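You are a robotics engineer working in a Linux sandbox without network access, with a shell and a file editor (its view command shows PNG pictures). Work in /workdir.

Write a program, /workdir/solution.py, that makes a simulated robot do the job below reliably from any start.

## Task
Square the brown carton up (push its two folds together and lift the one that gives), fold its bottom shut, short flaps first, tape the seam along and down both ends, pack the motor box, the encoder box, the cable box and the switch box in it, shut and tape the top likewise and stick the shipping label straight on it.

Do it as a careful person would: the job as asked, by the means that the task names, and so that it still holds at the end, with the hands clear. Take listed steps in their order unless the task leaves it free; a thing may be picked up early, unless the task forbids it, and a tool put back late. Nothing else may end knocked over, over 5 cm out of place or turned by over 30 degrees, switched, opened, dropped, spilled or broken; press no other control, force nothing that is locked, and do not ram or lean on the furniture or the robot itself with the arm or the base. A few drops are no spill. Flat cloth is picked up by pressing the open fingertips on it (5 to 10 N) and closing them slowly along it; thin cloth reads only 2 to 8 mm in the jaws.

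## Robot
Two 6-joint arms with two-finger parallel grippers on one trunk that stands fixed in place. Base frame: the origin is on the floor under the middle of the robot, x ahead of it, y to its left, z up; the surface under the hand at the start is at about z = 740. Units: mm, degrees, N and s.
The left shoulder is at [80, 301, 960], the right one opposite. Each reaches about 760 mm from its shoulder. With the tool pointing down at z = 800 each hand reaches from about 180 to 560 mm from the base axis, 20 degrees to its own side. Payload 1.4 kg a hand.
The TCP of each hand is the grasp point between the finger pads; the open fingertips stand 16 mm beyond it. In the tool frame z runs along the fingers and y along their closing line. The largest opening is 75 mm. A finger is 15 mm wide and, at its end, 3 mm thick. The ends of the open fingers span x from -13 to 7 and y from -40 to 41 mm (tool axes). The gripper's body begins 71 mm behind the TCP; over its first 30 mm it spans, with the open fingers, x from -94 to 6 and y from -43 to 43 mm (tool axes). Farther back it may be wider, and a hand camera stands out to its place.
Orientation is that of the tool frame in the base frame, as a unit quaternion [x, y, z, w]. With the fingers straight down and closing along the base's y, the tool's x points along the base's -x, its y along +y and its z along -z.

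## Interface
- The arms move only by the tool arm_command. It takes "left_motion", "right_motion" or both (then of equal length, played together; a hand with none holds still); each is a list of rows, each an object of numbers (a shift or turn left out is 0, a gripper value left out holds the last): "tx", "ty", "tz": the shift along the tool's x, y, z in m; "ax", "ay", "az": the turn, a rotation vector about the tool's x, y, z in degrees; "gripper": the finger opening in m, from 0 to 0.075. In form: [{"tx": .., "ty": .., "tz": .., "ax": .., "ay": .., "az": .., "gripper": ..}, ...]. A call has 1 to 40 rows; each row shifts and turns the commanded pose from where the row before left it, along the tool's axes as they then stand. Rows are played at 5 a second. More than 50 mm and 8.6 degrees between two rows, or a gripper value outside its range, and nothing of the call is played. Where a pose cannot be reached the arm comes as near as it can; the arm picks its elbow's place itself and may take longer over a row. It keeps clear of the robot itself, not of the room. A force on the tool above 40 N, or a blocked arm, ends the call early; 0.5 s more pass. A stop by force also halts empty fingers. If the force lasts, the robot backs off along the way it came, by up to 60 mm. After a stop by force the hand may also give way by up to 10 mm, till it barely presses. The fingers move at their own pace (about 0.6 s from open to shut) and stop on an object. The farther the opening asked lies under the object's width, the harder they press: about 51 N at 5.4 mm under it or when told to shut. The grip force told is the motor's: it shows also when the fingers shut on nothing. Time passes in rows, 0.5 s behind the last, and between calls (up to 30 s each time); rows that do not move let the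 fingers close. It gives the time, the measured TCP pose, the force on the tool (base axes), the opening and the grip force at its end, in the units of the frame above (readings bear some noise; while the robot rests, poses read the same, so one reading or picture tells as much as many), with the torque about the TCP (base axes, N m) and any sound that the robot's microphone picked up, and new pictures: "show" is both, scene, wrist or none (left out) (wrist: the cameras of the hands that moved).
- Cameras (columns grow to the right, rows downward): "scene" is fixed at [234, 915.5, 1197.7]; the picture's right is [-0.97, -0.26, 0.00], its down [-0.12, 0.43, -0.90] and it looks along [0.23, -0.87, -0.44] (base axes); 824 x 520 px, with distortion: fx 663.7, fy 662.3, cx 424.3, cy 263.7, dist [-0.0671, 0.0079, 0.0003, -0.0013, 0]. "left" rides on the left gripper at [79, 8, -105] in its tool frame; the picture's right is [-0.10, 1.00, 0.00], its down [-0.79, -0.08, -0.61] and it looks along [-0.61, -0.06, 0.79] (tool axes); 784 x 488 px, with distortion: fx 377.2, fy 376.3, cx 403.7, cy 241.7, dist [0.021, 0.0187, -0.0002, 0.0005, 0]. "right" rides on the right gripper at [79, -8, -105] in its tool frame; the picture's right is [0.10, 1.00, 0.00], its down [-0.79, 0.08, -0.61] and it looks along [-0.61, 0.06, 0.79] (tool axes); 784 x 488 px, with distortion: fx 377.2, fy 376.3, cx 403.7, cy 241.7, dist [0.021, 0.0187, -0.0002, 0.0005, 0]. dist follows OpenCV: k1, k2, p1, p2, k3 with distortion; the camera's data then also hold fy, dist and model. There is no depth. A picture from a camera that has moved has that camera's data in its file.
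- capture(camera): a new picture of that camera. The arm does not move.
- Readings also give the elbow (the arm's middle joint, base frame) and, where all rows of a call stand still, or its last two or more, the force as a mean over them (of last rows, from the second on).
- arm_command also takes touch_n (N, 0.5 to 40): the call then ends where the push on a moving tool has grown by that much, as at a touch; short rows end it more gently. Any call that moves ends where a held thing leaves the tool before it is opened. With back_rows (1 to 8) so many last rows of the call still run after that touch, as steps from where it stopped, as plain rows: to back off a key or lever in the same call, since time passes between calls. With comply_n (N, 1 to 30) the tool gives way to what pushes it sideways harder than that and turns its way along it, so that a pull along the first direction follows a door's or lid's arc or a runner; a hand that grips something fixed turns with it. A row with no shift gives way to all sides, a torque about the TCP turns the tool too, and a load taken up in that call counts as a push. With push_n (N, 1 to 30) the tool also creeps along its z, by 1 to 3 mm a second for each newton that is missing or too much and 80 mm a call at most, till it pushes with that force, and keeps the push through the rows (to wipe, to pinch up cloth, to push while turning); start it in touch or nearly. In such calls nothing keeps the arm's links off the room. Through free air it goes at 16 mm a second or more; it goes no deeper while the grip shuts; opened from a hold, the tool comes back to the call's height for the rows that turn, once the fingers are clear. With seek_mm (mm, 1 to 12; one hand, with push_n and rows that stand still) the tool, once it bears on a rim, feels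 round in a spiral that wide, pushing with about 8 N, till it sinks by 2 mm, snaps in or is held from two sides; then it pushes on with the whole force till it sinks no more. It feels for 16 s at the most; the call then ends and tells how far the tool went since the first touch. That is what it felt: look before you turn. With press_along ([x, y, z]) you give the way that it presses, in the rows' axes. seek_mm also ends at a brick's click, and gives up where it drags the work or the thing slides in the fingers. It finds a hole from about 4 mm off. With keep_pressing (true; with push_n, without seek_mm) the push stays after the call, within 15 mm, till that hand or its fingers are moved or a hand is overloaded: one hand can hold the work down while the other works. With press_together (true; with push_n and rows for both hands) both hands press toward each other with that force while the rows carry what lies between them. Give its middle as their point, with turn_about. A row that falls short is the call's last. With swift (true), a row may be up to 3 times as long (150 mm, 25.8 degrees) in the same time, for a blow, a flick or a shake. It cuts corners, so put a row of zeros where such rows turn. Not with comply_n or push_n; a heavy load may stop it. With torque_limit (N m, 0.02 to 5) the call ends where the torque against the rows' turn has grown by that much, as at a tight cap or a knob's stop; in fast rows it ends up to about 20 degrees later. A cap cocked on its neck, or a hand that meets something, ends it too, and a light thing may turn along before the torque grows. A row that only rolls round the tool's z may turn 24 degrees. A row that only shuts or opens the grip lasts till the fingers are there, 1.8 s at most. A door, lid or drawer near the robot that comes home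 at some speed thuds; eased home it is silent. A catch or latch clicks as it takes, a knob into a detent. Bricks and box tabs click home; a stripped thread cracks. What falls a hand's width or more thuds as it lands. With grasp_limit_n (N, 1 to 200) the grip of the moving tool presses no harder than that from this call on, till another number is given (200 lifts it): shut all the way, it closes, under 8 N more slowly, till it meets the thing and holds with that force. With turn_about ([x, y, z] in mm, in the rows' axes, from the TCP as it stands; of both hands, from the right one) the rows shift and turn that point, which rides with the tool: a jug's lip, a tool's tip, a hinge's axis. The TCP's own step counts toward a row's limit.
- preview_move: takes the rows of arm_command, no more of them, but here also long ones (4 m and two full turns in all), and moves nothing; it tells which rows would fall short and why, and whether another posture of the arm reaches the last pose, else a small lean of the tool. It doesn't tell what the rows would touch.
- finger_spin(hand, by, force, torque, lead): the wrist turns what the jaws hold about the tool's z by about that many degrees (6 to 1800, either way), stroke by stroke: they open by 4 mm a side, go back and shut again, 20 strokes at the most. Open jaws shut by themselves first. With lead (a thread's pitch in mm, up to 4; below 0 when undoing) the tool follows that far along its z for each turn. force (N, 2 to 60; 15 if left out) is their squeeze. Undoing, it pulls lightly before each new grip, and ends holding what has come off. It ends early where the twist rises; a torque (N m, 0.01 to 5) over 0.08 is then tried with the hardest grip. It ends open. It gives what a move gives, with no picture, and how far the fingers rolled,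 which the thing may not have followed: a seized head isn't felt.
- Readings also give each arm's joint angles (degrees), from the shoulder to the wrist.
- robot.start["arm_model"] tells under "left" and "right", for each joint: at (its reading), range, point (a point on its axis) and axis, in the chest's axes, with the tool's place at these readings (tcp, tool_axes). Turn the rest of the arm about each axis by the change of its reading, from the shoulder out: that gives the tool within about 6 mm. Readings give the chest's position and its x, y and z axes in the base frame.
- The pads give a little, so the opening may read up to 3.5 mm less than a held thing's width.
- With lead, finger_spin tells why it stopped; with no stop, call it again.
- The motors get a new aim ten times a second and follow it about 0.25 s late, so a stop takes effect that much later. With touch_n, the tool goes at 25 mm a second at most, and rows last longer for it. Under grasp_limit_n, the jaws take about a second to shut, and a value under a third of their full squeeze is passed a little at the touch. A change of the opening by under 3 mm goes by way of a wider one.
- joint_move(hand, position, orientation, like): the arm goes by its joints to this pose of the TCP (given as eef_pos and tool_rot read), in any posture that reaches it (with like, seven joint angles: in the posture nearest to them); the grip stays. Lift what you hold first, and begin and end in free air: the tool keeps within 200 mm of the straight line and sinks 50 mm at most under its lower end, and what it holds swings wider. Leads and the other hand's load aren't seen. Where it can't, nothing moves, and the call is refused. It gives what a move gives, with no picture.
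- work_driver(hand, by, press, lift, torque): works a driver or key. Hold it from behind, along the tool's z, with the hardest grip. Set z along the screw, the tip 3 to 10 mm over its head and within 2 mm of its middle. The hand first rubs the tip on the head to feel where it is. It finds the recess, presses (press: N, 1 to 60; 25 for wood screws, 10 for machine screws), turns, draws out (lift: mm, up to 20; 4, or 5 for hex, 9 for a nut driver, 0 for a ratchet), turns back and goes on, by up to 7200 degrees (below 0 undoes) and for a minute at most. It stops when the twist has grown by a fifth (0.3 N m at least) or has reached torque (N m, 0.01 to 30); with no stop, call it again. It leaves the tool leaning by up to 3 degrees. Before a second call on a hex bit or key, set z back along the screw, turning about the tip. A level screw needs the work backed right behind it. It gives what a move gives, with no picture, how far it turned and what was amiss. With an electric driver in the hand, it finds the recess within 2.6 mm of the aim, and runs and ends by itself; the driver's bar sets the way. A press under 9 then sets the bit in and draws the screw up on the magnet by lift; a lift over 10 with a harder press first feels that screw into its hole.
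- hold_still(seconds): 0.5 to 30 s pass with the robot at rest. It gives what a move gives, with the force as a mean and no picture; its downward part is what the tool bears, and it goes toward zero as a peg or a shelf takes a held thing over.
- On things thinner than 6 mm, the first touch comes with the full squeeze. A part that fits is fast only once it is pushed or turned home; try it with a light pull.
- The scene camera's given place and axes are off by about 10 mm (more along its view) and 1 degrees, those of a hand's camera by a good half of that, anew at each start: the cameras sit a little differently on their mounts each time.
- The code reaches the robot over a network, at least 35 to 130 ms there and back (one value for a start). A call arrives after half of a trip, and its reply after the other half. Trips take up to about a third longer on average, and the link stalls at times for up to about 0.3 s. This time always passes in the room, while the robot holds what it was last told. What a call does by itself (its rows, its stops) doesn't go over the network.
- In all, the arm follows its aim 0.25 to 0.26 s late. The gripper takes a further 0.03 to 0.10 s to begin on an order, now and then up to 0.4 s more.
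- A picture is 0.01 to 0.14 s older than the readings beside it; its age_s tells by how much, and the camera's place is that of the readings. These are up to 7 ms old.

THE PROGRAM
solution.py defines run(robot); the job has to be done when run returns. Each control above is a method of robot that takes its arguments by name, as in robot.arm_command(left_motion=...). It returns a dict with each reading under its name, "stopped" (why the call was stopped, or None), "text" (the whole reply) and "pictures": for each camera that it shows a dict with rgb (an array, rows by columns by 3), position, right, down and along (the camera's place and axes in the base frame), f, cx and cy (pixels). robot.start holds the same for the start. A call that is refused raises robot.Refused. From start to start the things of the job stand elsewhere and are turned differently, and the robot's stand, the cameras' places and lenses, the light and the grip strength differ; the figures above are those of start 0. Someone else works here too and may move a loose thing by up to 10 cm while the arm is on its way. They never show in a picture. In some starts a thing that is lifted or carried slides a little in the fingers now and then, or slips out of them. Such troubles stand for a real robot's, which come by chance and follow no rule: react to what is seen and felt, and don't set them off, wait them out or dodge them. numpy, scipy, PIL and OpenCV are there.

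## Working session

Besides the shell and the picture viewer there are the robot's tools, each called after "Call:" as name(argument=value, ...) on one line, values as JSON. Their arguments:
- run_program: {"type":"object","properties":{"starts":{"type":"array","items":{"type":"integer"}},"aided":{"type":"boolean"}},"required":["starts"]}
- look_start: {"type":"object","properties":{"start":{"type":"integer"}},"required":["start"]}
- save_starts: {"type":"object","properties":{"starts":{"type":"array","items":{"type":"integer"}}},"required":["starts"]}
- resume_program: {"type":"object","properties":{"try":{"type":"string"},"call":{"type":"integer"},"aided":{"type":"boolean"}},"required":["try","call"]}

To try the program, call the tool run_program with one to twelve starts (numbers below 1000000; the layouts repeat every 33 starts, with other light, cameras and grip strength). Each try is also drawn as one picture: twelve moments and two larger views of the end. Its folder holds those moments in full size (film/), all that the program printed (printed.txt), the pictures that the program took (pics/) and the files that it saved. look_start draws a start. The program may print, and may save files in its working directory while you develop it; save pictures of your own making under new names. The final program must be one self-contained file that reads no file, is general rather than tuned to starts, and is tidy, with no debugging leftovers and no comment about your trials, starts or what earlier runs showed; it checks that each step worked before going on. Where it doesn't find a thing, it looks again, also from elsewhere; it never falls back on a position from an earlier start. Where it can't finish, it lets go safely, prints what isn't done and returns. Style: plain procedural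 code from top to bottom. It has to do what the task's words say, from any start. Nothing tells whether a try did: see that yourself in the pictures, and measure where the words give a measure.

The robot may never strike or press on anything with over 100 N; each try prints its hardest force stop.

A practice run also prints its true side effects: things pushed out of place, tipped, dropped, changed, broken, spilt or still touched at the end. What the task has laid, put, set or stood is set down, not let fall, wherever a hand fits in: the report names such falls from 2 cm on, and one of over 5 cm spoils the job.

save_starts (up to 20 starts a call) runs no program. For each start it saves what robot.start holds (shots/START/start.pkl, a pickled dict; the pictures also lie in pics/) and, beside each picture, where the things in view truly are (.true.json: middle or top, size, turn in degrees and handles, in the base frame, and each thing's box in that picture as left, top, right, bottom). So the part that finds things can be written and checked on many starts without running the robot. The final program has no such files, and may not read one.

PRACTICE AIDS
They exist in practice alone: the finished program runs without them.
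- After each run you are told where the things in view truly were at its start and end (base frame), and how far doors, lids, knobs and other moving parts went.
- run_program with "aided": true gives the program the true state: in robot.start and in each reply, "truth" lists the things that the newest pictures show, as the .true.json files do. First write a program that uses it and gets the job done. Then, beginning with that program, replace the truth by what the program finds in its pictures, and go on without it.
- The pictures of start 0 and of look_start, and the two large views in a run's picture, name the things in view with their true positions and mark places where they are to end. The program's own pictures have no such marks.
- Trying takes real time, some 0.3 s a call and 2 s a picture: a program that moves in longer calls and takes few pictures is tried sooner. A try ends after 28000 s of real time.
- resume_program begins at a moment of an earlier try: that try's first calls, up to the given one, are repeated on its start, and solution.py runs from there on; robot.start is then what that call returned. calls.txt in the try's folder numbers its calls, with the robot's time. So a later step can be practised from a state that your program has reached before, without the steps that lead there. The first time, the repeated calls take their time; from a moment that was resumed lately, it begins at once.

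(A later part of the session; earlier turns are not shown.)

```bash
cd /workdir; ls; wc -l src/*.py; cat tools/build.sh; cat src/motion.py
```

```text
__pycache__
cal4.pkl
exp
pics
runs
shots
solution.py
src
start0
tools
  211 src/boxes.py
  232 src/carton.py
   98 src/dev.py
   76 src/dev2.py
  204 src/find.py
   58 src/label.py
  430 src/motion.py
  103 src/tape.py
  361 src/vision.py
 1773 total
#!/bin/bash
cd /workdir; cat src/motion.py src/vision.py src/find.py src/carton.py src/tape.py src/boxes.py src/label.py src/dev.py src/dev2.py "$@" > solution.py; python3 -m py_compile solution.py
from contextlib import suppress

import cv2
import numpy as np
from scipy.spatial.transform import Rotation

# ---------------------------------------------------------------- geometry

X, Y, Z = np.eye(3)
DOWN = np.diag([-1.0, 1.0, -1.0])
TABLE = 740.0
SIDES = ("left", "right")
SIGN = {"left": 1.0, "right": -1.0}
OTHER = {"left": "right", "right": "left"}


class Failed(Exception):
    """A step of the job did not work."""


def require(condition, trouble):
    if not condition:
        raise Failed(trouble)


def vec(*values):
    return np.array(values, float)


def unit(v):
    return v / np.linalg.norm(v)


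def from_rotvec(degrees):
    return cv2.Rodrigues(np.radians(degrees))[0]


def turn(axis, degrees):
    return from_rotvec(axis * degrees)


def rotvec(R):
    return np.degrees(Rotation.from_matrix(R).as_rotvec())


def cross(a, b):
    return vec(a[1] * b[2] - a[2] * b[1], a[2] * b[0] - a[0] * b[2], a[0] * b[1] - a[1] * b[0])


def heading(degrees):
    return vec(np.cos(np.radians(degrees)), np.sin(np.radians(degrees)), 0)


def bearing(v):
    return np.degrees(np.arctan2(v[1], v[0]))


def wrap(degrees, period=360.0):
    return (degrees + period / 2) % period - period / 2


def tool(along, camera_side):
    """Tool orientation with the fingers along one direction and the camera toward another."""
    z = unit(np.asarray(along, float))
    x = unit(camera_side - z * np.dot(camera_side, z))
    return np.column_stack([x, cross(z, x), z])


def leaning(azimuth, tilt, roll=0):
    """Tool orientation with the fingers tilted from straight down toward an azimuth, the camera under them."""
    return turn(Z, azimuth) @ turn(Y, -tilt) @ DOWN @ turn(Z, roll)


def shifted(pose, shift):
    return pose[0] + shift, pose[1]


def at(point, R, local=(0, 0, 13)):
    """The tool pose that puts a point given in the tool frame on a point of the room."""
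    return np.asarray(point, float) - R @ np.asarray(local, float), R


# ---------------------------------------------------------------- arm model

SHOULDER = {"left": vec(60, 300, 960), "right": vec(60, -300, 960)}
UPPER_ARM, FOREARM, FOREARM_BEND, WRIST_LINK, HAND, TCP_OFFSET = 264.0, 252.2, 13.75, 74.0, 166.3, 44.0
FINGERTIP = vec(0, 0, 13)
JOINT_LOW = vec(-148, -88, 16, -88, -88, -118)
JOINT_HIGH = vec(148, 118, 175, 88, 88, 118)
JOINT_STIFFNESS = vec(80, 80, 80, 10, 10, 10)  # N m per radian
JOINT_SAG = vec(0, 0.11, 0.05, 0.55, 0.55, 0)  # degrees per N m that the motors do not read
# An arm's errors: the zeros of its joints, the place of its shoulder, its sag, and its camera's place and turn.
ZEROS, SEAT, SAG, CAMERA_PLACE, CAMERA_TURN = slice(0, 6), slice(6, 9), 9, slice(10, 13), slice(13, 16)

state = {}


def shoulder_of(side):
    return SHOULDER[side] + state["errors"][side][SEAT]


def unread(q, errors):
    """How much farther the joints have turned than their motors read."""
    upper, fore, slope, yaw = np.radians((q[1], q[1] + q[2] - FOREARM_BEND, q[1] + q[2] + q[3], q[4]))
    wrist = (0.8 + 0.63 * np.cos(yaw)) * np.sin(slope)
    elbow = wrist + 4.45 * np.sin(fore)
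    weight = vec(0, elbow + 7.25 * np.sin(upper), elbow, wrist, 0.63 * np.cos(slope) * np.sin(yaw), 0)
    return errors[ZEROS] + (1 + errors[SAG]) * JOINT_SAG * weight


def joints_for(side, p, R):
    """Azimuth, shoulder, elbow, pitch, yaw and roll for a tool pose; the elbow goes under its limit out of reach."""
    w = p - HAND * R[:, 2] - TCP_OFFSET * R[:, 0] - shoulder_of(side)
    azimuth = bearing(w)
    out, across, z = heading(azimuth), heading(azimuth + 90), R[:, 2]
    slope = (np.arctan2(z @ out, z[2]) + np.pi / 4) % (2 * np.pi) - np.pi / 4
    x0 = cross(across, np.sin(slope) * out + np.cos(slope) * Z)
    roll = np.arctan2(R[:, 0] @ cross(z, x0), R[:, 0] @ x0)
    a = w @ out - 20 - WRIST_LINK * np.sin(slope)
    b = w[2] - WRIST_LINK * np.cos(slope)
    c = (a * a + b * b - UPPER_ARM ** 2 - FOREARM ** 2) / (2 * UPPER_ARM * FOREARM)
    bend = np.arccos(np.clip(c, -1, 1))
    shoulder = np.degrees(np.arctan2(a, b) - np.arctan2(FOREARM * np.sin(bend), UPPER_ARM + FOREARM * np.cos(bend)))
    elbow = np.degrees(bend) + FOREARM_BEND
    return vec(azimuth, shoulder, elbow - 100 * max(c - 1, 0), np.degrees(slope) - shoulder - elbow,
               np.degrees(np.arcsin(np.clip(z @ across, -1, 1))), np.degrees(roll))


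def pose_for(side, q):
    def link(angle):
        return np.sin(np.radians(angle)) * heading(q[0]) + np.cos(np.radians(angle)) * Z

    slope = q[1] + q[2] + q[3]
    w = (shoulder_of(side) + 20 * heading(q[0]) + UPPER_ARM * link(q[1])
         + FOREARM * link(q[1] + q[2] - FOREARM_BEND) + WRIST_LINK * link(slope))
    R = turn(Z, q[0]) @ turn(Y, slope) @ turn(X, -q[4]) @ turn(Z, q[5])
    return w + HAND * R[:, 2] + TCP_OFFSET * R[:, 0], R


def margin(side, p, R):
    """Degrees that the tightest joint has left at a tool pose; negative out of reach."""
    q = joints_for(side, p, R) - state["errors"][side][ZEROS]
    return min((q - JOINT_LOW).min(), (JOINT_HIGH - q).min())


def give(side, q, push, local):
    """How far the joints give, in degrees, when a point of the tool pushes with a force."""
    places = [p + R @ local for p, R in (pose_for(side, q + step) for step in np.r_[np.zeros((1, 6)), 0.01 * np.eye(6)])]
    torques = (np.array(places[1:]) - places[0]) @ push / 1000 / np.radians(0.01)
    return np.degrees(torques / JOINT_STIFFNESS)


def pressing(side, pose, push, local=FINGERTIP):
    """The pose to ask of the soft arm so that it stands at this pose while a point of the tool pushes with a force."""
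    check_reach(side, [pose])
    q = joints_for(side, *pose)
    return pose_for(side, q + give(side, q, push, local))


# ---------------------------------------------------------------- motion

def read_pose(side):
    r = state["reading"]
    return np.array(r[side + "_eef_pos"], float), Rotation.from_quat(r[side + "_tool_rot"]).as_matrix()


def read_joints(side):
    a, s = state["reading"][side + "_joint angles"], SIGN[side]
    return vec(-s * a[0], a[1], a[3], a[4], s * (a[5] - 90), -s * a[6])


def measured(side):
    """Where the tool truly is: the motors' readings, corrected by the calibration."""
    q = read_joints(side)
    return pose_for(side, q + unread(q, state["errors"][side]))


def resync(side):
    state["aim"][side], state["sent"][side] = measured(side), read_pose(side)


def opening(side):
    return state["reading"][side + "_gripper_width"]


def force(side):
    r = state["reading"]
    return np.array(r.get(side + "_mean force", r[side + "_wrist_force"]), float)


def aim(side):
    return state["aim"][side]


def camera_axes(shot):
    return np.column_stack([shot["right"], shot["down"], shot["along"]])


def begin(robot):
    state.update(robot=robot, reading=robot.start, aim={}, sent={}, room={}, mount={}, load=dict.fromkeys(SIDES),
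                 errors={side: np.zeros(16) for side in SIDES}, carried={side: [] for side in SIDES},
                 greys={side: [] for side in SIDES})
    for side in SIDES:
        resync(side)
        (p, R), shot = pose_for(side, read_joints(side)), robot.start["pictures"][side]
        state["mount"][side] = R.T @ (shot["position"] - p), R.T @ camera_axes(shot)


def between(a, b, t):
    return a[0] + t * (b[0] - a[0]), a[1] @ from_rotvec(t * rotvec(a[1].T @ b[1]))


def check_reach(side, poses):
    for p, R in poses:
        require(margin(side, p, R) > -6, f"the {side} hand cannot reach {np.round(p)}")


def command_for(side, pose):
    """What to ask of the motors for a true tool pose, given the load in the hand and the calibration."""
    q, errors = joints_for(side, *pose), state["errors"][side]
    if state["load"][side]:
        q = q + give(side, q, *state["load"][side])
    return shifted(pose_for(side, np.clip(q - unread(q, errors), JOINT_LOW, JOINT_HIGH)), -errors[SEAT])


def step_between(a, b):
    return np.r_[a[1].T @ (b[0] - a[0]) / 1000, rotvec(a[1].T @ b[1])]


def play(paths, grips=None, grip_at=0.0, **options):
    """Play one pose per row for each hand in paths."""
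    for side, path in paths.items():
        check_reach(side, path)
    rows = {side: [] for side in paths}
    for poses in zip(*paths.values()):
        legs = {side: (state["sent"][side], command_for(side, pose)) for side, pose in zip(paths, poses)}
        steps = [step_between(*leg) for leg in legs.values()]
        parts = 1 + int(max(max(np.linalg.norm(s[:3]) / 0.0495, np.linalg.norm(s[3:]) / 8.5) for s in steps))
        for (side, (a, b)), pose in zip(legs.items(), poses):
            for k in range(parts):
                step = step_between(between(a, b, k / parts), between(a, b, (k + 1) / parts))
                rows[side].append(dict(zip(("tx", "ty", "tz", "ax", "ay", "az"), map(float, step))))
            state["aim"][side], state["sent"][side] = pose, b
    for side, width in (grips or {}).items():
        rows[side][int(grip_at * len(rows[side]))]["gripper"] = float(np.clip(width, 0, 75)) / 1000
    for first in range(0, len(rows[side]), 40):
        motions = {side + "_motion": rows[side][first:first + 40] for side in rows}
        state["reading"] = state["robot"].arm_command(**motions, **options)
        why = state["reading"]["stopped"] or ("out of reach" if "out of reach" in state["reading"]["text"] else None)
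        if why:
            for side in paths:
                resync(side)
            raise Failed(f"a move was stopped ({why})")


def move(speed=200, spin=39, grips=None, **arguments):
    """Move hands in straight lines through their waypoints, in step; speed in mm/s, spin in degrees/s."""
    ways = {side: arguments.pop(side) for side in SIDES if side in arguments}
    ways = {side: [aim(side)] + (way if isinstance(way, list) else [way]) for side, way in ways.items()}
    paths = {side: [] for side in ways}
    for k in range(1, max(map(len, ways.values()))):
        legs = {side: (way[min(k - 1, len(way) - 1)], way[min(k, len(way) - 1)]) for side, way in ways.items()}
        seconds = max(max(np.linalg.norm(b[0] - a[0]) / speed, np.linalg.norm(rotvec(a[1].T @ b[1])) / spin)
                      for a, b in legs.values())
        count = max(1, int(np.ceil(seconds * 5)))
        for side, (a, b) in legs.items():
            paths[side] += [between(a, b, (i + 1) / count) for i in range(count)]
    play(paths, grips, **arguments)


def grip(rows=1, **widths):
    options = {key: widths.pop(key) for key in list(widths) if key not in SIDES}
    play({side: [aim(side)] * rows for side in widths}, widths, **options)


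def both(poses):
    """Waypoints for move, from a list of poses by hand."""
    return {side: [pose[side] for pose in poses] for side in poses[0]}


def wait(seconds):
    state["reading"] = state["robot"].hold_still(seconds=seconds)


def tip(side, local=FINGERTIP):
    p, R = measured(side)
    return p + R @ local


def picture(camera):
    return state["robot"].capture(camera=camera)["pictures"][camera]


# ---------------------------------------------------------------- free paths
# Arms, hands and what they carry are sets of balls (x, y, z, radius); the things in the room are upright blocks.

FINGER_BALLS = [(-4, 0, 6, 10), (-3, 3, -12, 11), (-26, 3, -14, 11), (-4, 6, -32, 13), (-26, 6, -32, 13), (-46, 6, -34, 12),
                (-6, 8, -54, 15), (-36, 8, -54, 15), (-64, 8, -55, 14)]
HAND_BALLS = ([(x, y, -86, 21) for x in (-10, -44, -78) for y in (-27, 0, 27)] + [(-44, 0, z, 33) for z in (-120, -150, -180)]
              + [(84, 0, -112, 28), (50, 0, -120, 11), (20, 0, -127, 11)])
REST = {"left": (vec(290, 330, 1040), leaning(-25, 25)), "right": (vec(290, -330, 1040), leaning(25, 25))}
FIXTURES = {"table": (vec(500, 0, 0), 0, 600, 900, TABLE), "platform": (vec(0, 0, 0), 0, 156, 430, 890)}


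def body(side, joints, widths):
    """The balls of one arm for each row of joint angles and finger openings."""
    a = np.radians(joints)
    slope = a[:, 1] + a[:, 2] + a[:, 3]

    def link(angle):
        return np.column_stack([np.sin(angle) * np.cos(a[:, 0]), np.sin(angle) * np.sin(a[:, 0]), np.cos(angle)])

    shoulder = shoulder_of(side) + 20 * link(np.full(len(a), np.pi / 2))
    elbow = shoulder + UPPER_ARM * link(a[:, 1])
    bend = elbow + FOREARM * link(a[:, 1] + a[:, 2] - np.radians(FOREARM_BEND))
    wrist = bend + WRIST_LINK * link(slope)
    links = ([shoulder + t * (elbow - shoulder) for t in (0.25, 0.5, 0.75, 1)]
             + [bend - back * link(a[:, 1] + a[:, 2]) for back in range(0, 246, 35)]
             + [(bend + wrist) / 2] + [wrist + out * link(slope - np.pi / 2) for out in (0, 25, 50, 72)])
    R = (Rotation.from_euler("ZYX", np.column_stack([a[:, 0], slope, -a[:, 4]])) * Rotation.from_rotvec(a[:, 5:] * Z)).as_matrix()
    hand = np.array([(x, s * y, z, r) for x, y, z, r in FINGER_BALLS for s in (1, -1)] + HAND_BALLS + state["carried"][side], float)
    spread = np.r_[np.tile((0.5, -0.5), len(FINGER_BALLS)), np.zeros(len(hand) - 2 * len(FINGER_BALLS))]
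    local = hand[:, :3] + vec(TCP_OFFSET, 0, HAND) + np.outer(widths, spread)[..., None] * Y
    placed = wrist[:, None] + local @ R.transpose(0, 2, 1)
    return np.concatenate([placed, np.stack(links, 1)], 1), np.r_[hand[:, 3], [38] * 13, [33] * 4]


def gaps_to(blocks, points, radii):
    """For each row of balls, how far it stays from each block (middle, yaw, half length, half width, top)."""
    gaps = []
    for middle, yaw, half_length, half_width, top in blocks:
        d = points - middle
        over = np.stack([abs(d @ heading(yaw)) - half_length, abs(d @ heading(yaw + 90)) - half_width, points[..., 2] - top])
        gaps.append((np.linalg.norm(np.maximum(over, 0), axis=0) + np.minimum(over.max(0), 0) - radii).min(1))
    return np.column_stack(gaps)


def room_gaps(points, radii, ignore=()):
    return gaps_to([block for name, block in {**FIXTURES, **state["room"]}.items() if name not in ignore], points, radii)


def fits(side, poses, width, ignore=(), gap=-2.0):
    """Whether a hand reaches all these poses without touching anything but the things named."""
    if any(margin(side, *pose) < 2 for pose in poses):
        return False
    joints = np.array([joints_for(side, *pose) for pose in poses])
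    return room_gaps(*body(side, joints, np.full(len(poses), width)), ignore).min() > gap


def gaps_along(joints, widths, moving):
    bodies = {side: body(side, joints[side], widths[side]) for side in SIDES}
    (a, ra), (b, rb) = bodies.values()
    squares = (a * a).sum(2)[:, :, None] + (b * b).sum(2)[:, None] - 2 * a @ b.transpose(0, 2, 1)
    between_arms = (np.sqrt(np.maximum(squares, 0)) - ra[:, None] - rb).min((1, 2))
    return np.column_stack([between_arms] + [room_gaps(*bodies[side]) for side in moving])


def free_path(ends, widths, moving, clearance=24.0):
    """Joint angles from start to goal for both arms, bent by a random search till they clear the room and each other."""
    t = np.linspace(0, 1, 41)
    waves = np.sin(np.pi * np.outer(t, (1, 2, 3)))

    def path(bends):
        joints = {side: a + np.outer(t, b - a) for side, (a, b) in ends.items()}
        for side, bend in zip(moving, bends):
            low, high = JOINT_LOW + state["errors"][side][ZEROS] + 1, JOINT_HIGH + state["errors"][side][ZEROS] - 1
            joints[side] = np.clip(joints[side] + waves @ bend, np.minimum(low, joints[side]), np.maximum(high, joints[side]))
        return joints

    bends = np.zeros((len(moving), 3, 6))
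    gaps = gaps_along(path(bends), widths, moving)
    needed = np.minimum(clearance, np.minimum(gaps[0] - 2 + 60 * t[:, None], gaps[-1] - 2 + 60 * (1 - t[:, None])))

    def judge(bends):
        joints = path(bends)
        lack = np.maximum(needed - gaps_along(joints, widths, moving), 0)
        return lack.sum() + 0.03 * sum(np.linalg.norm(np.diff(joints[side], axis=0), axis=1).sum() for side in moving), lack.max()

    (best, lack), random, spare = judge(bends), np.random.default_rng(0), 0
    for _ in range(2500):
        if lack < 1 and spare <= 0:
            break
        trial = bends * random.choice((1, 1, 0.9)) + (random.normal(size=bends.shape) * random.choice((2, 6, 18))
                                                      * (random.random(bends.shape) < 0.3) / vec(1, 2, 3)[:, None])
        spare = 80 if lack >= 1 else spare - 1
        cost, trial_lack = judge(trial)
        if cost < best:
            bends, best, lack = trial, cost, trial_lack
    require(lack < clearance - 4, "no free path for the arms")
    return path(bends)


def swing(grips=None, **goals):
    """Move hands to their goals on a path that keeps clear of everything."""
    for side, goal in goals.items():
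        check_reach(side, [goal])
    starts = {side: joints_for(side, *(aim(side) if side in goals else measured(side))) for side in SIDES}
    ends = {side: (starts[side], joints_for(side, *goals[side]) if side in goals else starts[side]) for side in SIDES}
    widths = {side: (opening(side), (grips or {}).get(side, opening(side))) for side in SIDES}
    widths = {side: np.repeat((a, max(a, b), b), (12, 25, 4)) for side, (a, b) in widths.items()}
    joints = free_path(ends, widths, list(goals))
    ways = {side: [pose_for(side, q) for q in joints[side][1:-1]] + [goals[side]] for side in goals}
    paths, last = {side: [] for side in ways}, {side: aim(side) for side in ways}
    for k in range(40):
        steps = [step_between(last[side], way[min(k + 1, 39)]) for side, way in ways.items()]
        if k == 39 or any(np.linalg.norm(s[:3]) > 0.046 or np.linalg.norm(s[3:]) > 8 for s in steps):
            for side, way in ways.items():
                paths[side].append(way[k])
                last[side] = way[k]
    play(paths, grips, grip_at=0.35)


def rest(*sides):
    swing(**{side: REST[side] for side in sides or SIDES})


def get_clear():
    """Draw both hands back and up from whatever they may touch."""
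    for side in SIDES:
        resync(side)
    for back, up in ((25, 10), (25, 45), (0, 60)):
        for side in SIDES:
            p, R = aim(side)
            pose = p - back * (not state["carried"][side]) * R[:, 2] + up * Z, R
            if p[2] < 1040 and margin(side, *pose) > 0:
                with suppress(Failed):
                    move(speed=120, **{side: pose})
    for side in SIDES:
        with suppress(Failed):
            rest(side)
```

```bash
cd /workdir; cat src/vision.py
```

```text
# ---------------------------------------------------------------- pictures
# A view is a picture of a hand's camera, split by colour, together with the arm's readings at that moment.

COLOURS = {
    "card": lambda r, b, light: (r - b > 0.44) & (r > 0.1) & (r < 0.75) & (b < -0.8 * r),
    "orange": lambda r, b, light: (r > 0.42) & (b < -0.5 * r) & (b > -1.25 * r),
    "red": lambda r, b, light: (r > 0.35) & (b > -0.35 * r),
    "gun red": lambda r, b, light: (r > 0.35) & (b > -0.35 * r),
    "blue": lambda r, b, light: (r < -0.18) & (b > 0.24),
    "green": lambda r, b, light: (r < -0.33) & (b < -0.15),
    "yellow": lambda r, b, light: (r < 0.15) & (b < -1.2),
    "white": lambda r, b, light: (light > 1.4) & (abs(r) < 0.2) & (abs(b) < 0.25),
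    "dark": lambda r, b, light: light < 0.65,
    "grey": lambda r, b, light: (light > 0.55) & (light < 1.4) & (abs(r) < 0.05) & (abs(b) < 0.07)}
BOX_COLOUR = {"motor box": "blue", "encoder box": "green", "cable box": "orange", "switch box": "red"}
COARSE = 4
FINGER_CORNERS = np.array([(-14, -1, 17), (8, -1, 17), (-14, 4, 17), (8, 4, 17), (-38, -1, -8), (-80, -1, -60), (-80, 24, -60),
                           (8, -1, -72), (8, 25, -66)], float)


def mount_of(side, errors):
    place, axes = state["mount"][side]
    return place + errors[CAMERA_PLACE], from_rotvec(errors[CAMERA_TURN]) @ axes


def camera_pose(view, errors=None):
    """Where the camera of a view truly was, given its arm's errors."""
    side, q = view["side"], view["joints"][view["side"]]
    errors = state["errors"][side] if errors is None else errors
    key = errors.tobytes()
    if view.get("errors") != key:
        (p, R), (place, axes) = pose_for(side, q + unread(q, errors)), mount_of(side, errors)
        view.update(errors=key, camera=(p + errors[SEAT] - state["errors"][side][SEAT] + R @ place, R @ axes))
    return view["camera"]


def project(view, camera, points):
    f, fy, cx, cy, k1, k2 = view["lens"]
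    q = (points - camera[0]) @ camera[1]
    xy = q[:, :2] / np.maximum(q[:, 2:], 15)
    square = np.minimum((xy * xy).sum(1, keepdims=True), 2.0)
    return xy * (1 + k1 * square + k2 * square ** 2) * (f, fy) + (cx, cy)


def rays(view, camera, pixels):
    f, fy, cx, cy, k1, k2 = view["lens"]
    xy = (pixels - vec(cx, cy)) / (f, fy)
    square = (xy * xy).sum(-1, keepdims=True)
    d = np.concatenate([xy / (1 + k1 * square + k2 * square ** 2), np.ones_like(square)], -1) @ camera[1].T
    return d / np.linalg.norm(d, axis=-1, keepdims=True)


def at_height(view, pixels, height):
    """The points at a height that pixels of a view show."""
    camera = camera_pose(view)
    d = rays(view, camera, pixels)
    return camera[0] + d * (height - camera[0][2]) / np.minimum(d[..., 2:], -0.02)


def unhidden(view):
    """The part of a view, coarsely, that the robot's own arms do not cover."""
    rows, columns = view["shape"]
    pixels = COARSE * (np.dstack(np.meshgrid(np.arange(columns // COARSE), np.arange(rows // COARSE))) + 0.5)
    camera = camera_pose(view)
    d, fingers = rays(view, camera, pixels), np.zeros(pixels.shape[:2], np.uint8)
    mount = mount_of(view["side"], state["errors"][view["side"]])
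    for mirror in (vec(1, 1, 1), vec(1, -1, 1)):
        corners = project(view, mount, (FINGER_CORNERS + view["widths"][view["side"]] / 2 * Y) * mirror)
        cv2.fillConvexPoly(fingers, cv2.convexHull((corners / COARSE).astype(np.int32)), 1)
    free = cv2.dilate(fingers, np.ones((5, 5), np.uint8)) == 0
    for side in SIDES:
        q = view["joints"][side]
        balls, radii = body(side, (q + unread(q, state["errors"][side]))[None], vec(view["widths"][side]))
        first = 2 * len(FINGER_BALLS) if side == view["side"] else 0
        balls, radii = balls[0, first:] - camera[0], radii[first:] + (0 if side == view["side"] else 12)
        distances = np.linalg.norm(balls, axis=1)
        apart = distances > radii + 25
        free &= (d @ (balls[apart] / distances[apart, None]).T < np.sqrt(1 - (radii / distances)[apart] ** 2)).all(-1)
    return free


def snapshot(side):
    shot = picture(side)
    place, axes = state["mount"][side]
    R = camera_axes(shot) @ axes.T
    q = joints_for(side, shot["position"] - R @ place + state["errors"][side][SEAT], R)
    view = {"side": side, "shape": shot["rgb"].shape[:2], "masks": {}, "widths": {hand: opening(hand) for hand in SIDES},
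            "joints": {side: q, OTHER[side]: read_joints(OTHER[side])},
            "lens": (shot["f"], shot.get("fy", shot["f"]), shot["cx"], shot["cy"], *shot.get("dist", (0, 0))[:2])}
    view["free"] = unhidden(view)
    rgb = cv2.GaussianBlur(shot["rgb"].astype(np.float32), (0, 0), 0.9) + 6
    hues = np.dstack([np.log(rgb[..., 0] / rgb[..., 1]), np.log(rgb[..., 2] / rgb[..., 1]), rgb.mean(2)])
    rows, columns = np.nonzero(view["free"])
    middling = (abs(at_height(view, COARSE * np.column_stack([columns, rows]), TABLE) - vec(450, 50, 0))[:, :2] < (170, 430)).all(1)
    samples = hues[COARSE * rows[middling], COARSE * columns[middling]]
    samples = samples[(abs(samples[:, 0] - 0.05) < 0.17) & (abs(samples[:, 1] + 0.1) < 0.22) & (samples[:, 2] > 65)]
    if len(samples) > 400:
        state["greys"][side].append(np.median(samples, axis=0))
    grey = np.median(state["greys"][side] or [(0.05, -0.1, 105)], axis=0)
    r, b, light = hues[..., 0] - grey[0], hues[..., 1] - grey[1], hues[..., 2] / grey[2]
    view["warmth"] = (r - b).astype(np.float16)
    for colour, test in COLOURS.items():
        view["masks"][colour] = (test(r, b, light) & ((rgb.max(2) > 26) | (colour == "dark"))).astype(np.uint8)
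    return view


def outlines(mask, least=40):
    contours = cv2.findContours(cv2.morphologyEx(mask, cv2.MORPH_CLOSE, np.ones((5, 5), np.uint8)), cv2.RETR_LIST, cv2.CHAIN_APPROX_SIMPLE)[0]
    return [cv2.convexHull(contour)[:, 0] for contour in contours if -cv2.contourArea(contour, True) > least]


def blobs(view, colour):
    """The convex outlines of the patches of a colour, together with the white labels printed on them."""
    if (colour, "blobs") not in view:
        hulls = outlines(view["masks"][colour])
        if colour == "white":
            hulls = [hull for hull in hulls if hull.min() > 1 and (hull.max(0) < vec(*view["shape"][::-1]) - 2).all()]
        elif colour in BOX_COLOUR.values() and hulls:
            mask = np.zeros(view["shape"], np.uint8)
            for hull in hulls:
                cv2.fillConvexPoly(mask, hull, 1)
                for label in blobs(view, "white"):
                    touching = sum(cv2.pointPolygonTest(hull, point.tolist(), True) > -4 for point in label.astype(float))
                    if touching > 1 and cv2.contourArea(label) < 3 * cv2.contourArea(hull):
                        cv2.fillConvexPoly(mask, label, 1)
            hulls = outlines(mask)
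        view[colour, "blobs"] = hulls
    return view[colour, "blobs"]


def layer(view, colour):
    """A view's mask of a colour with print and labels filled in, fine and as coarse votes for and against."""
    if (colour, "layer") not in view:
        mask = view["masks"][colour].copy()
        for hull in blobs(view, colour) if colour not in ("card", "grey") else ():
            cv2.fillConvexPoly(mask, hull, 255)
        mask = 255 * np.minimum(mask, 1)
        view[colour, "layer"] = cv2.GaussianBlur(mask, (0, 0), 1.0), cv2.resize(mask, view["free"].shape[::-1], interpolation=cv2.INTER_AREA)
    fine, coarse = view[colour, "layer"]
    return fine, (coarse / np.float32(127.5) - 1) * view["free"]


# ---------------------------------------------------------------- fitting shapes to views
# A shape is a list of convex parts, each given by its corners; a place is its x, y and yaw on the table.

def block(x, y, z):
    return np.array([(a, b, c) for a in x for b in y for c in z], float)


def disc(x, y, radius, heights):
    return np.array([(x + radius * np.cos(a), y + radius * np.sin(a), z) for a in np.arange(20) * np.pi / 10 for z in heights])


def placed(points, place):
    c, s = np.cos(np.radians(place[2])), np.sin(np.radians(place[2]))
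    return points @ np.array([(c, s, 0), (-s, c, 0), (0, 0, 1)]) + (place[0], place[1], TABLE + (place[3] if len(place) > 3 else 0))


def silhouette(view, camera, shape, place, scale):
    mask = np.zeros((view["shape"][0] // scale, view["shape"][1] // scale), np.uint8)
    for part in shape:
        points = placed(part, place)
        if ((points - camera[0]) @ camera[1][:, 2]).max() > 40:
            pixels = np.clip((project(view, camera, points) + 0.5) / scale - 0.5, -1500, 1500)
            cv2.fillConvexPoly(mask, cv2.convexHull(np.round(8 * pixels).astype(np.int32)), 1, shift=3)
    return mask


def search(views, shape, colour, starts, steps=(16, 8, 4)):
    """Places near the starts, best first, where the shape covers most of its colour and has least of it around."""
    cameras, worths = [camera_pose(view) for view in views], [layer(view, colour)[1] for view in views]
    size = np.linalg.norm(np.concatenate(shape)[:, :2], axis=1).max()

    def votes(place):
        total = 0.0
        for view, camera, worth in zip(views, cameras, worths):
            mask = silhouette(view, camera, shape, place, COARSE)
            x, y, w, h = cv2.boundingRect(mask)
            near = np.s_[max(y - 3, 0):y + h + 3, max(x - 3, 0):x + w + 3]
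            around = cv2.dilate(mask[near], np.ones((7, 7), np.uint8)) > mask[near]
            total += worth[near][mask[near] > 0].sum() - 0.7 * np.maximum(worth[near][around], 0).sum()
        return total

    best = sorted(((votes(place), *place) for place in starts), reverse=True)[:10]
    for step in steps:
        for k, (score, *place) in enumerate(best):
            for _ in range(12):
                trials = [place + sign * step * way for sign in (1, -1) for way in (X, Y, 70 / size * Z)]
                trial = max((votes(trial), *trial) for trial in trials)
                if trial[0] <= score:
                    break
                score, *place = best[k] = trial
        best.sort(reverse=True)
        best = [one for k, one in enumerate(best) if all(np.abs(np.subtract(one, other)[1:]).max() > 2 * step for other in best[:k])][:5]
    return [vec(*place) for _, *place in best]


def find_edges(view, camera, shape, place, colour, reach):
    """Points on the shape's outline, with the nearest edge of its colour across it: points, pixels, normals, found."""
    points, tangents, middles = [], [], []
    for part in shape:
        corners = placed(part, place) - camera[0]
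        q = corners @ tool(corners.mean(0), camera[1][:, 0])
        ring = part[cv2.convexHull((500 * q[:, :2] / np.maximum(q[:, 2:], 5)).astype(np.float32), returnPoints=False)[:, 0]]
        for a, b in zip(ring, np.roll(ring, 1, axis=0)):
            count = max(1, int(400 * np.linalg.norm(b - a) / np.linalg.norm(corners.mean(0)) / 9))
            points += [a + (k + 0.5) / count * (b - a) for k in range(count)]
            tangents += [(b - a) / (np.linalg.norm(b - a) + 1e-9)] * count
            middles += [part.mean(0)] * count
    points, tangents, middles = np.array(points), np.array(tangents), np.array(middles)
    pixels, along, inward = (project(view, camera, placed(points + step, place)) for step in (0, tangents, (middles - points) / 100))
    normals = (along - pixels)[:, ::-1] * (1, -1)
    normals *= -np.sign((normals * (inward - pixels)).sum(1, keepdims=True)) / (np.linalg.norm(normals, axis=1, keepdims=True) + 1e-9)
    steps = np.arange(-reach - 2, reach + 2.1, 0.5)
    lines = (pixels[:, None] + steps[:, None] * normals[:, None]).astype(np.float32)

    def along_lines(image, scale=1, outside=0):
        return cv2.remap(image.astype(np.float32), (lines + 0.5) / scale - 0.5, None, cv2.INTER_LINEAR, borderValue=outside)

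    seen = along_lines(view["free"], COARSE) > 0.99
    profile = along_lines(layer(view, colour)[0]) / 255
    falls = (profile[:, :-8] - profile[:, 8:]) * seen[:, :-8] * seen[:, 8:]
    nearest = (falls * (1 - 0.4 * abs(steps[4:-4]) / reach)).argmax(1)
    weights = np.maximum(falls - 0.3, 0) * (abs(np.arange(falls.shape[1]) - nearest[:, None]) <= 5)
    shift = weights @ steps[4:-4] / (weights.sum(1) + 1e-9)
    middle = len(steps) // 2
    outline = (seen[:, middle - 6] & seen[:, middle + 6] & ((placed(points, place) - camera[0]) @ camera[1][:, 2] > 40)
               & (along_lines(silhouette(view, camera, shape, place, 1))[:, middle + 7] < 0.5))
    found = falls[np.arange(len(points)), nearest] > 0.6
    return points[outline], (pixels + shift[:, None] * normals)[outline], normals[outline], found[outline]


def adjust(sights, guess, spreads, unpack, reaches, more_misses=lambda x: ()):
    """Fit unknowns so that outlines fall on edges; returns them, their uncertainty and the share of outline that fits.

    sights are (view, shape, colour); unpack turns the unknowns into a camera pose and a place for each of them."""
    def misses(x, edges):
        return np.concatenate([((project(view, camera, placed(points[found], place)) - pixels[found]) * normals[found]).sum(1)
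                               for (view, _, _), (camera, place), (points, pixels, normals, found) in zip(sights, unpack(x), edges)]
                              + [more_misses(x)])

    x, spreads = np.array(guess, float), np.array(spreads, float)
    for reach in reaches:
        edges = [find_edges(view, camera, shape, place, colour, reach)
                 for (view, shape, colour), (camera, place) in zip(sights, unpack(x))]
        miss = misses(x, edges)
        on_outline = np.arange(len(miss)) < len(miss) - len(more_misses(x))
        slopes = np.column_stack([(misses(x + 0.01 * step, edges) - miss) / 0.01 for step in np.eye(len(x))])
        for tolerance in max(reach / 6, 1.0) * vec(4, 2, 1, 1):
            weights = np.where(on_outline, 1 / (1 + (miss / tolerance) ** 2) / 6, 1)
            information = slopes.T @ (weights[:, None] * slopes) + np.diag(spreads ** -2)
            x = x - np.linalg.solve(information, slopes.T @ (weights * miss) + (x - guess) / spreads ** 2)
            miss = misses(x, edges)
    fitting = (abs(miss[on_outline]) < 3.5).sum() / max(sum(len(found) for *_, found in edges), 12)
    return x, np.sqrt(np.diag(np.linalg.inv(information))), fitting


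def refine(views, shape, colour, place, reaches=(14, 8, 5)):
    cameras = [camera_pose(view) for view in views]
    return adjust([(view, shape, colour) for view in views], place, (40, 40, 25, 6)[:len(place)],
                  lambda x: [(camera, x) for camera in cameras], reaches)


def showing(views, shape, place, most=6):
    """The views that show most of a shape at this place, and from steepest above."""
    def worth(view):
        camera = camera_pose(view)
        steepness = unit(camera[0] - placed(np.concatenate(shape), place).mean(0))[2]
        return np.sqrt((silhouette(view, camera, shape, place, COARSE) * view["free"]).sum()) * max(steepness - 0.2, 0)

    ranked = sorted(((worth(view), k) for k, view in enumerate(views)), reverse=True)
    return [views[k] for value, k in ranked[:most] if value > 0.4 * ranked[0][0]]


def best_fit(views, shape, colour, starts, vague=3.0):
    """The share of a shape's outline that fits the views at its best place near the starts, and that place."""
    best = 0.0, None
    for place in search(views, shape, colour, starts)[:3]:
        best_views = showing(views, shape, place)
        if best_views and best[0] < 0.6:
            place, spread, fitting = refine(best_views, shape, colour, place)
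            dev_fit(colour, place, spread, fitting, len(best_views))
            if fitting > best[0] and spread[:2].max() < vague:
                best = fitting, place
    return best


def locate(views, shape, colour, starts, least=0.55, vague=3.0):
    fitting, place = best_fit(views, shape, colour, starts, vague)
    return place if fitting > least else None


def coverage(views, shape, place, colour, but=()):
    """The share of a shape's visible silhouette, apart from another shape's, that has a colour."""
    votes = np.concatenate([layer(view, colour)[1][view["free"] & (
        silhouette(view, camera_pose(view), shape, place, COARSE) > silhouette(view, camera_pose(view), but, place, COARSE))]
        for view in views])
    return (votes > 0).sum() / max(len(votes), 1)


def spots_of(views, colour, height, least=300, most=20000):
    """Where the patches of a colour would lie if they were at a height; least and most bound their area in mm2."""
    spots = []
    for view in views:
        for hull in blobs(view, colour):
            spot = at_height(view, hull.mean(0), TABLE + height)
            area = cv2.contourArea(hull) * (np.linalg.norm(spot - camera_pose(view)[0]) / view["lens"][0]) ** 2
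            if least < area < most and 160 < spot[0] < 950 and abs(spot[1]) < 700:
                if all(np.linalg.norm(spot[:2] - other) > 15 for other in spots):
                    spots.append(spot[:2])
    return spots


def starts_at(spots, yaws, local=(0, 0)):
    """Places that put a point of a shape on each of the spots."""
    return [(*(spot - placed(vec(*local, 0), (0, 0, yaw))[:2]), yaw) for spot in spots for yaw in yaws]


def on_table(place):
    return vec(place[0], place[1], TABLE), place[2]


def around(middle, yaw, reach=100, step=50, turns=(0,)):
    return [(middle[0] + x, middle[1] + y, yaw + a) for x in range(-reach, reach + 1, step)
            for y in range(-reach, reach + 1, step) for a in turns]


# ---------------------------------------------------------------- looking

def look_pose(side, target, distance, azimuth, elevation, roll=0.0):
    """The tool pose from which the camera sees a target just beyond the fingers."""
    d = np.cos(np.radians(elevation)) * heading(azimuth) - np.sin(np.radians(elevation)) * Z
    return at(target - distance * d, turn(d, roll) @ tool(d, -Z) @ turn(Y, 26), state["mount"][side][0])


def look_at(side, target, distance, azimuth, elevation):
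    """Take a view of a target from the free pose that is nearest to the one wished for."""
    options = [(abs(more) / 6 + abs(aside) / 3 + abs(steep - elevation) + abs(roll) / 5, distance + more, azimuth + aside, steep, roll)
               for more in (-100, -50, 0, 50, 120, 200) for aside in range(-60, 61, 15) for steep in range(30, 86, 8) for roll in (0, 25, -25)]
    for _, *option in sorted(options):
        pose = look_pose(side, target, *option)
        if margin(side, *pose) > 8:
            joints = {side: joints_for(side, *pose)[None], OTHER[side]: joints_for(OTHER[side], *measured(OTHER[side]))[None]}
            if gaps_along(joints, dict.fromkeys(SIDES, vec(75)), [side]).min() > 25:
                swing(**{side: pose}, grips={} if state["carried"][side] else {side: 75})
                return snapshot(side)
    raise Failed(f"the {side} hand has no room to look from")


def find(what, side, targets, distance, place_in):
    """Look at the targets, then at the first one from other sides, till place_in finds a place in the views."""
    views = []
    for target, more, aside, elevation in ([(targets[0], 0, 0, 62)] + [(target, 100, 0, 54) for target in targets[1:]]
                                           + [(targets[0], 100, aside, 54) for aside in (40, -40)]):
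        views.append(look_at(side, target, distance + more, bearing(target - SHOULDER[side]) + aside, elevation))
        place = place_in(views)
        if place is not None:
            return place
    raise Failed(f"the {what} is nowhere to be seen")
```

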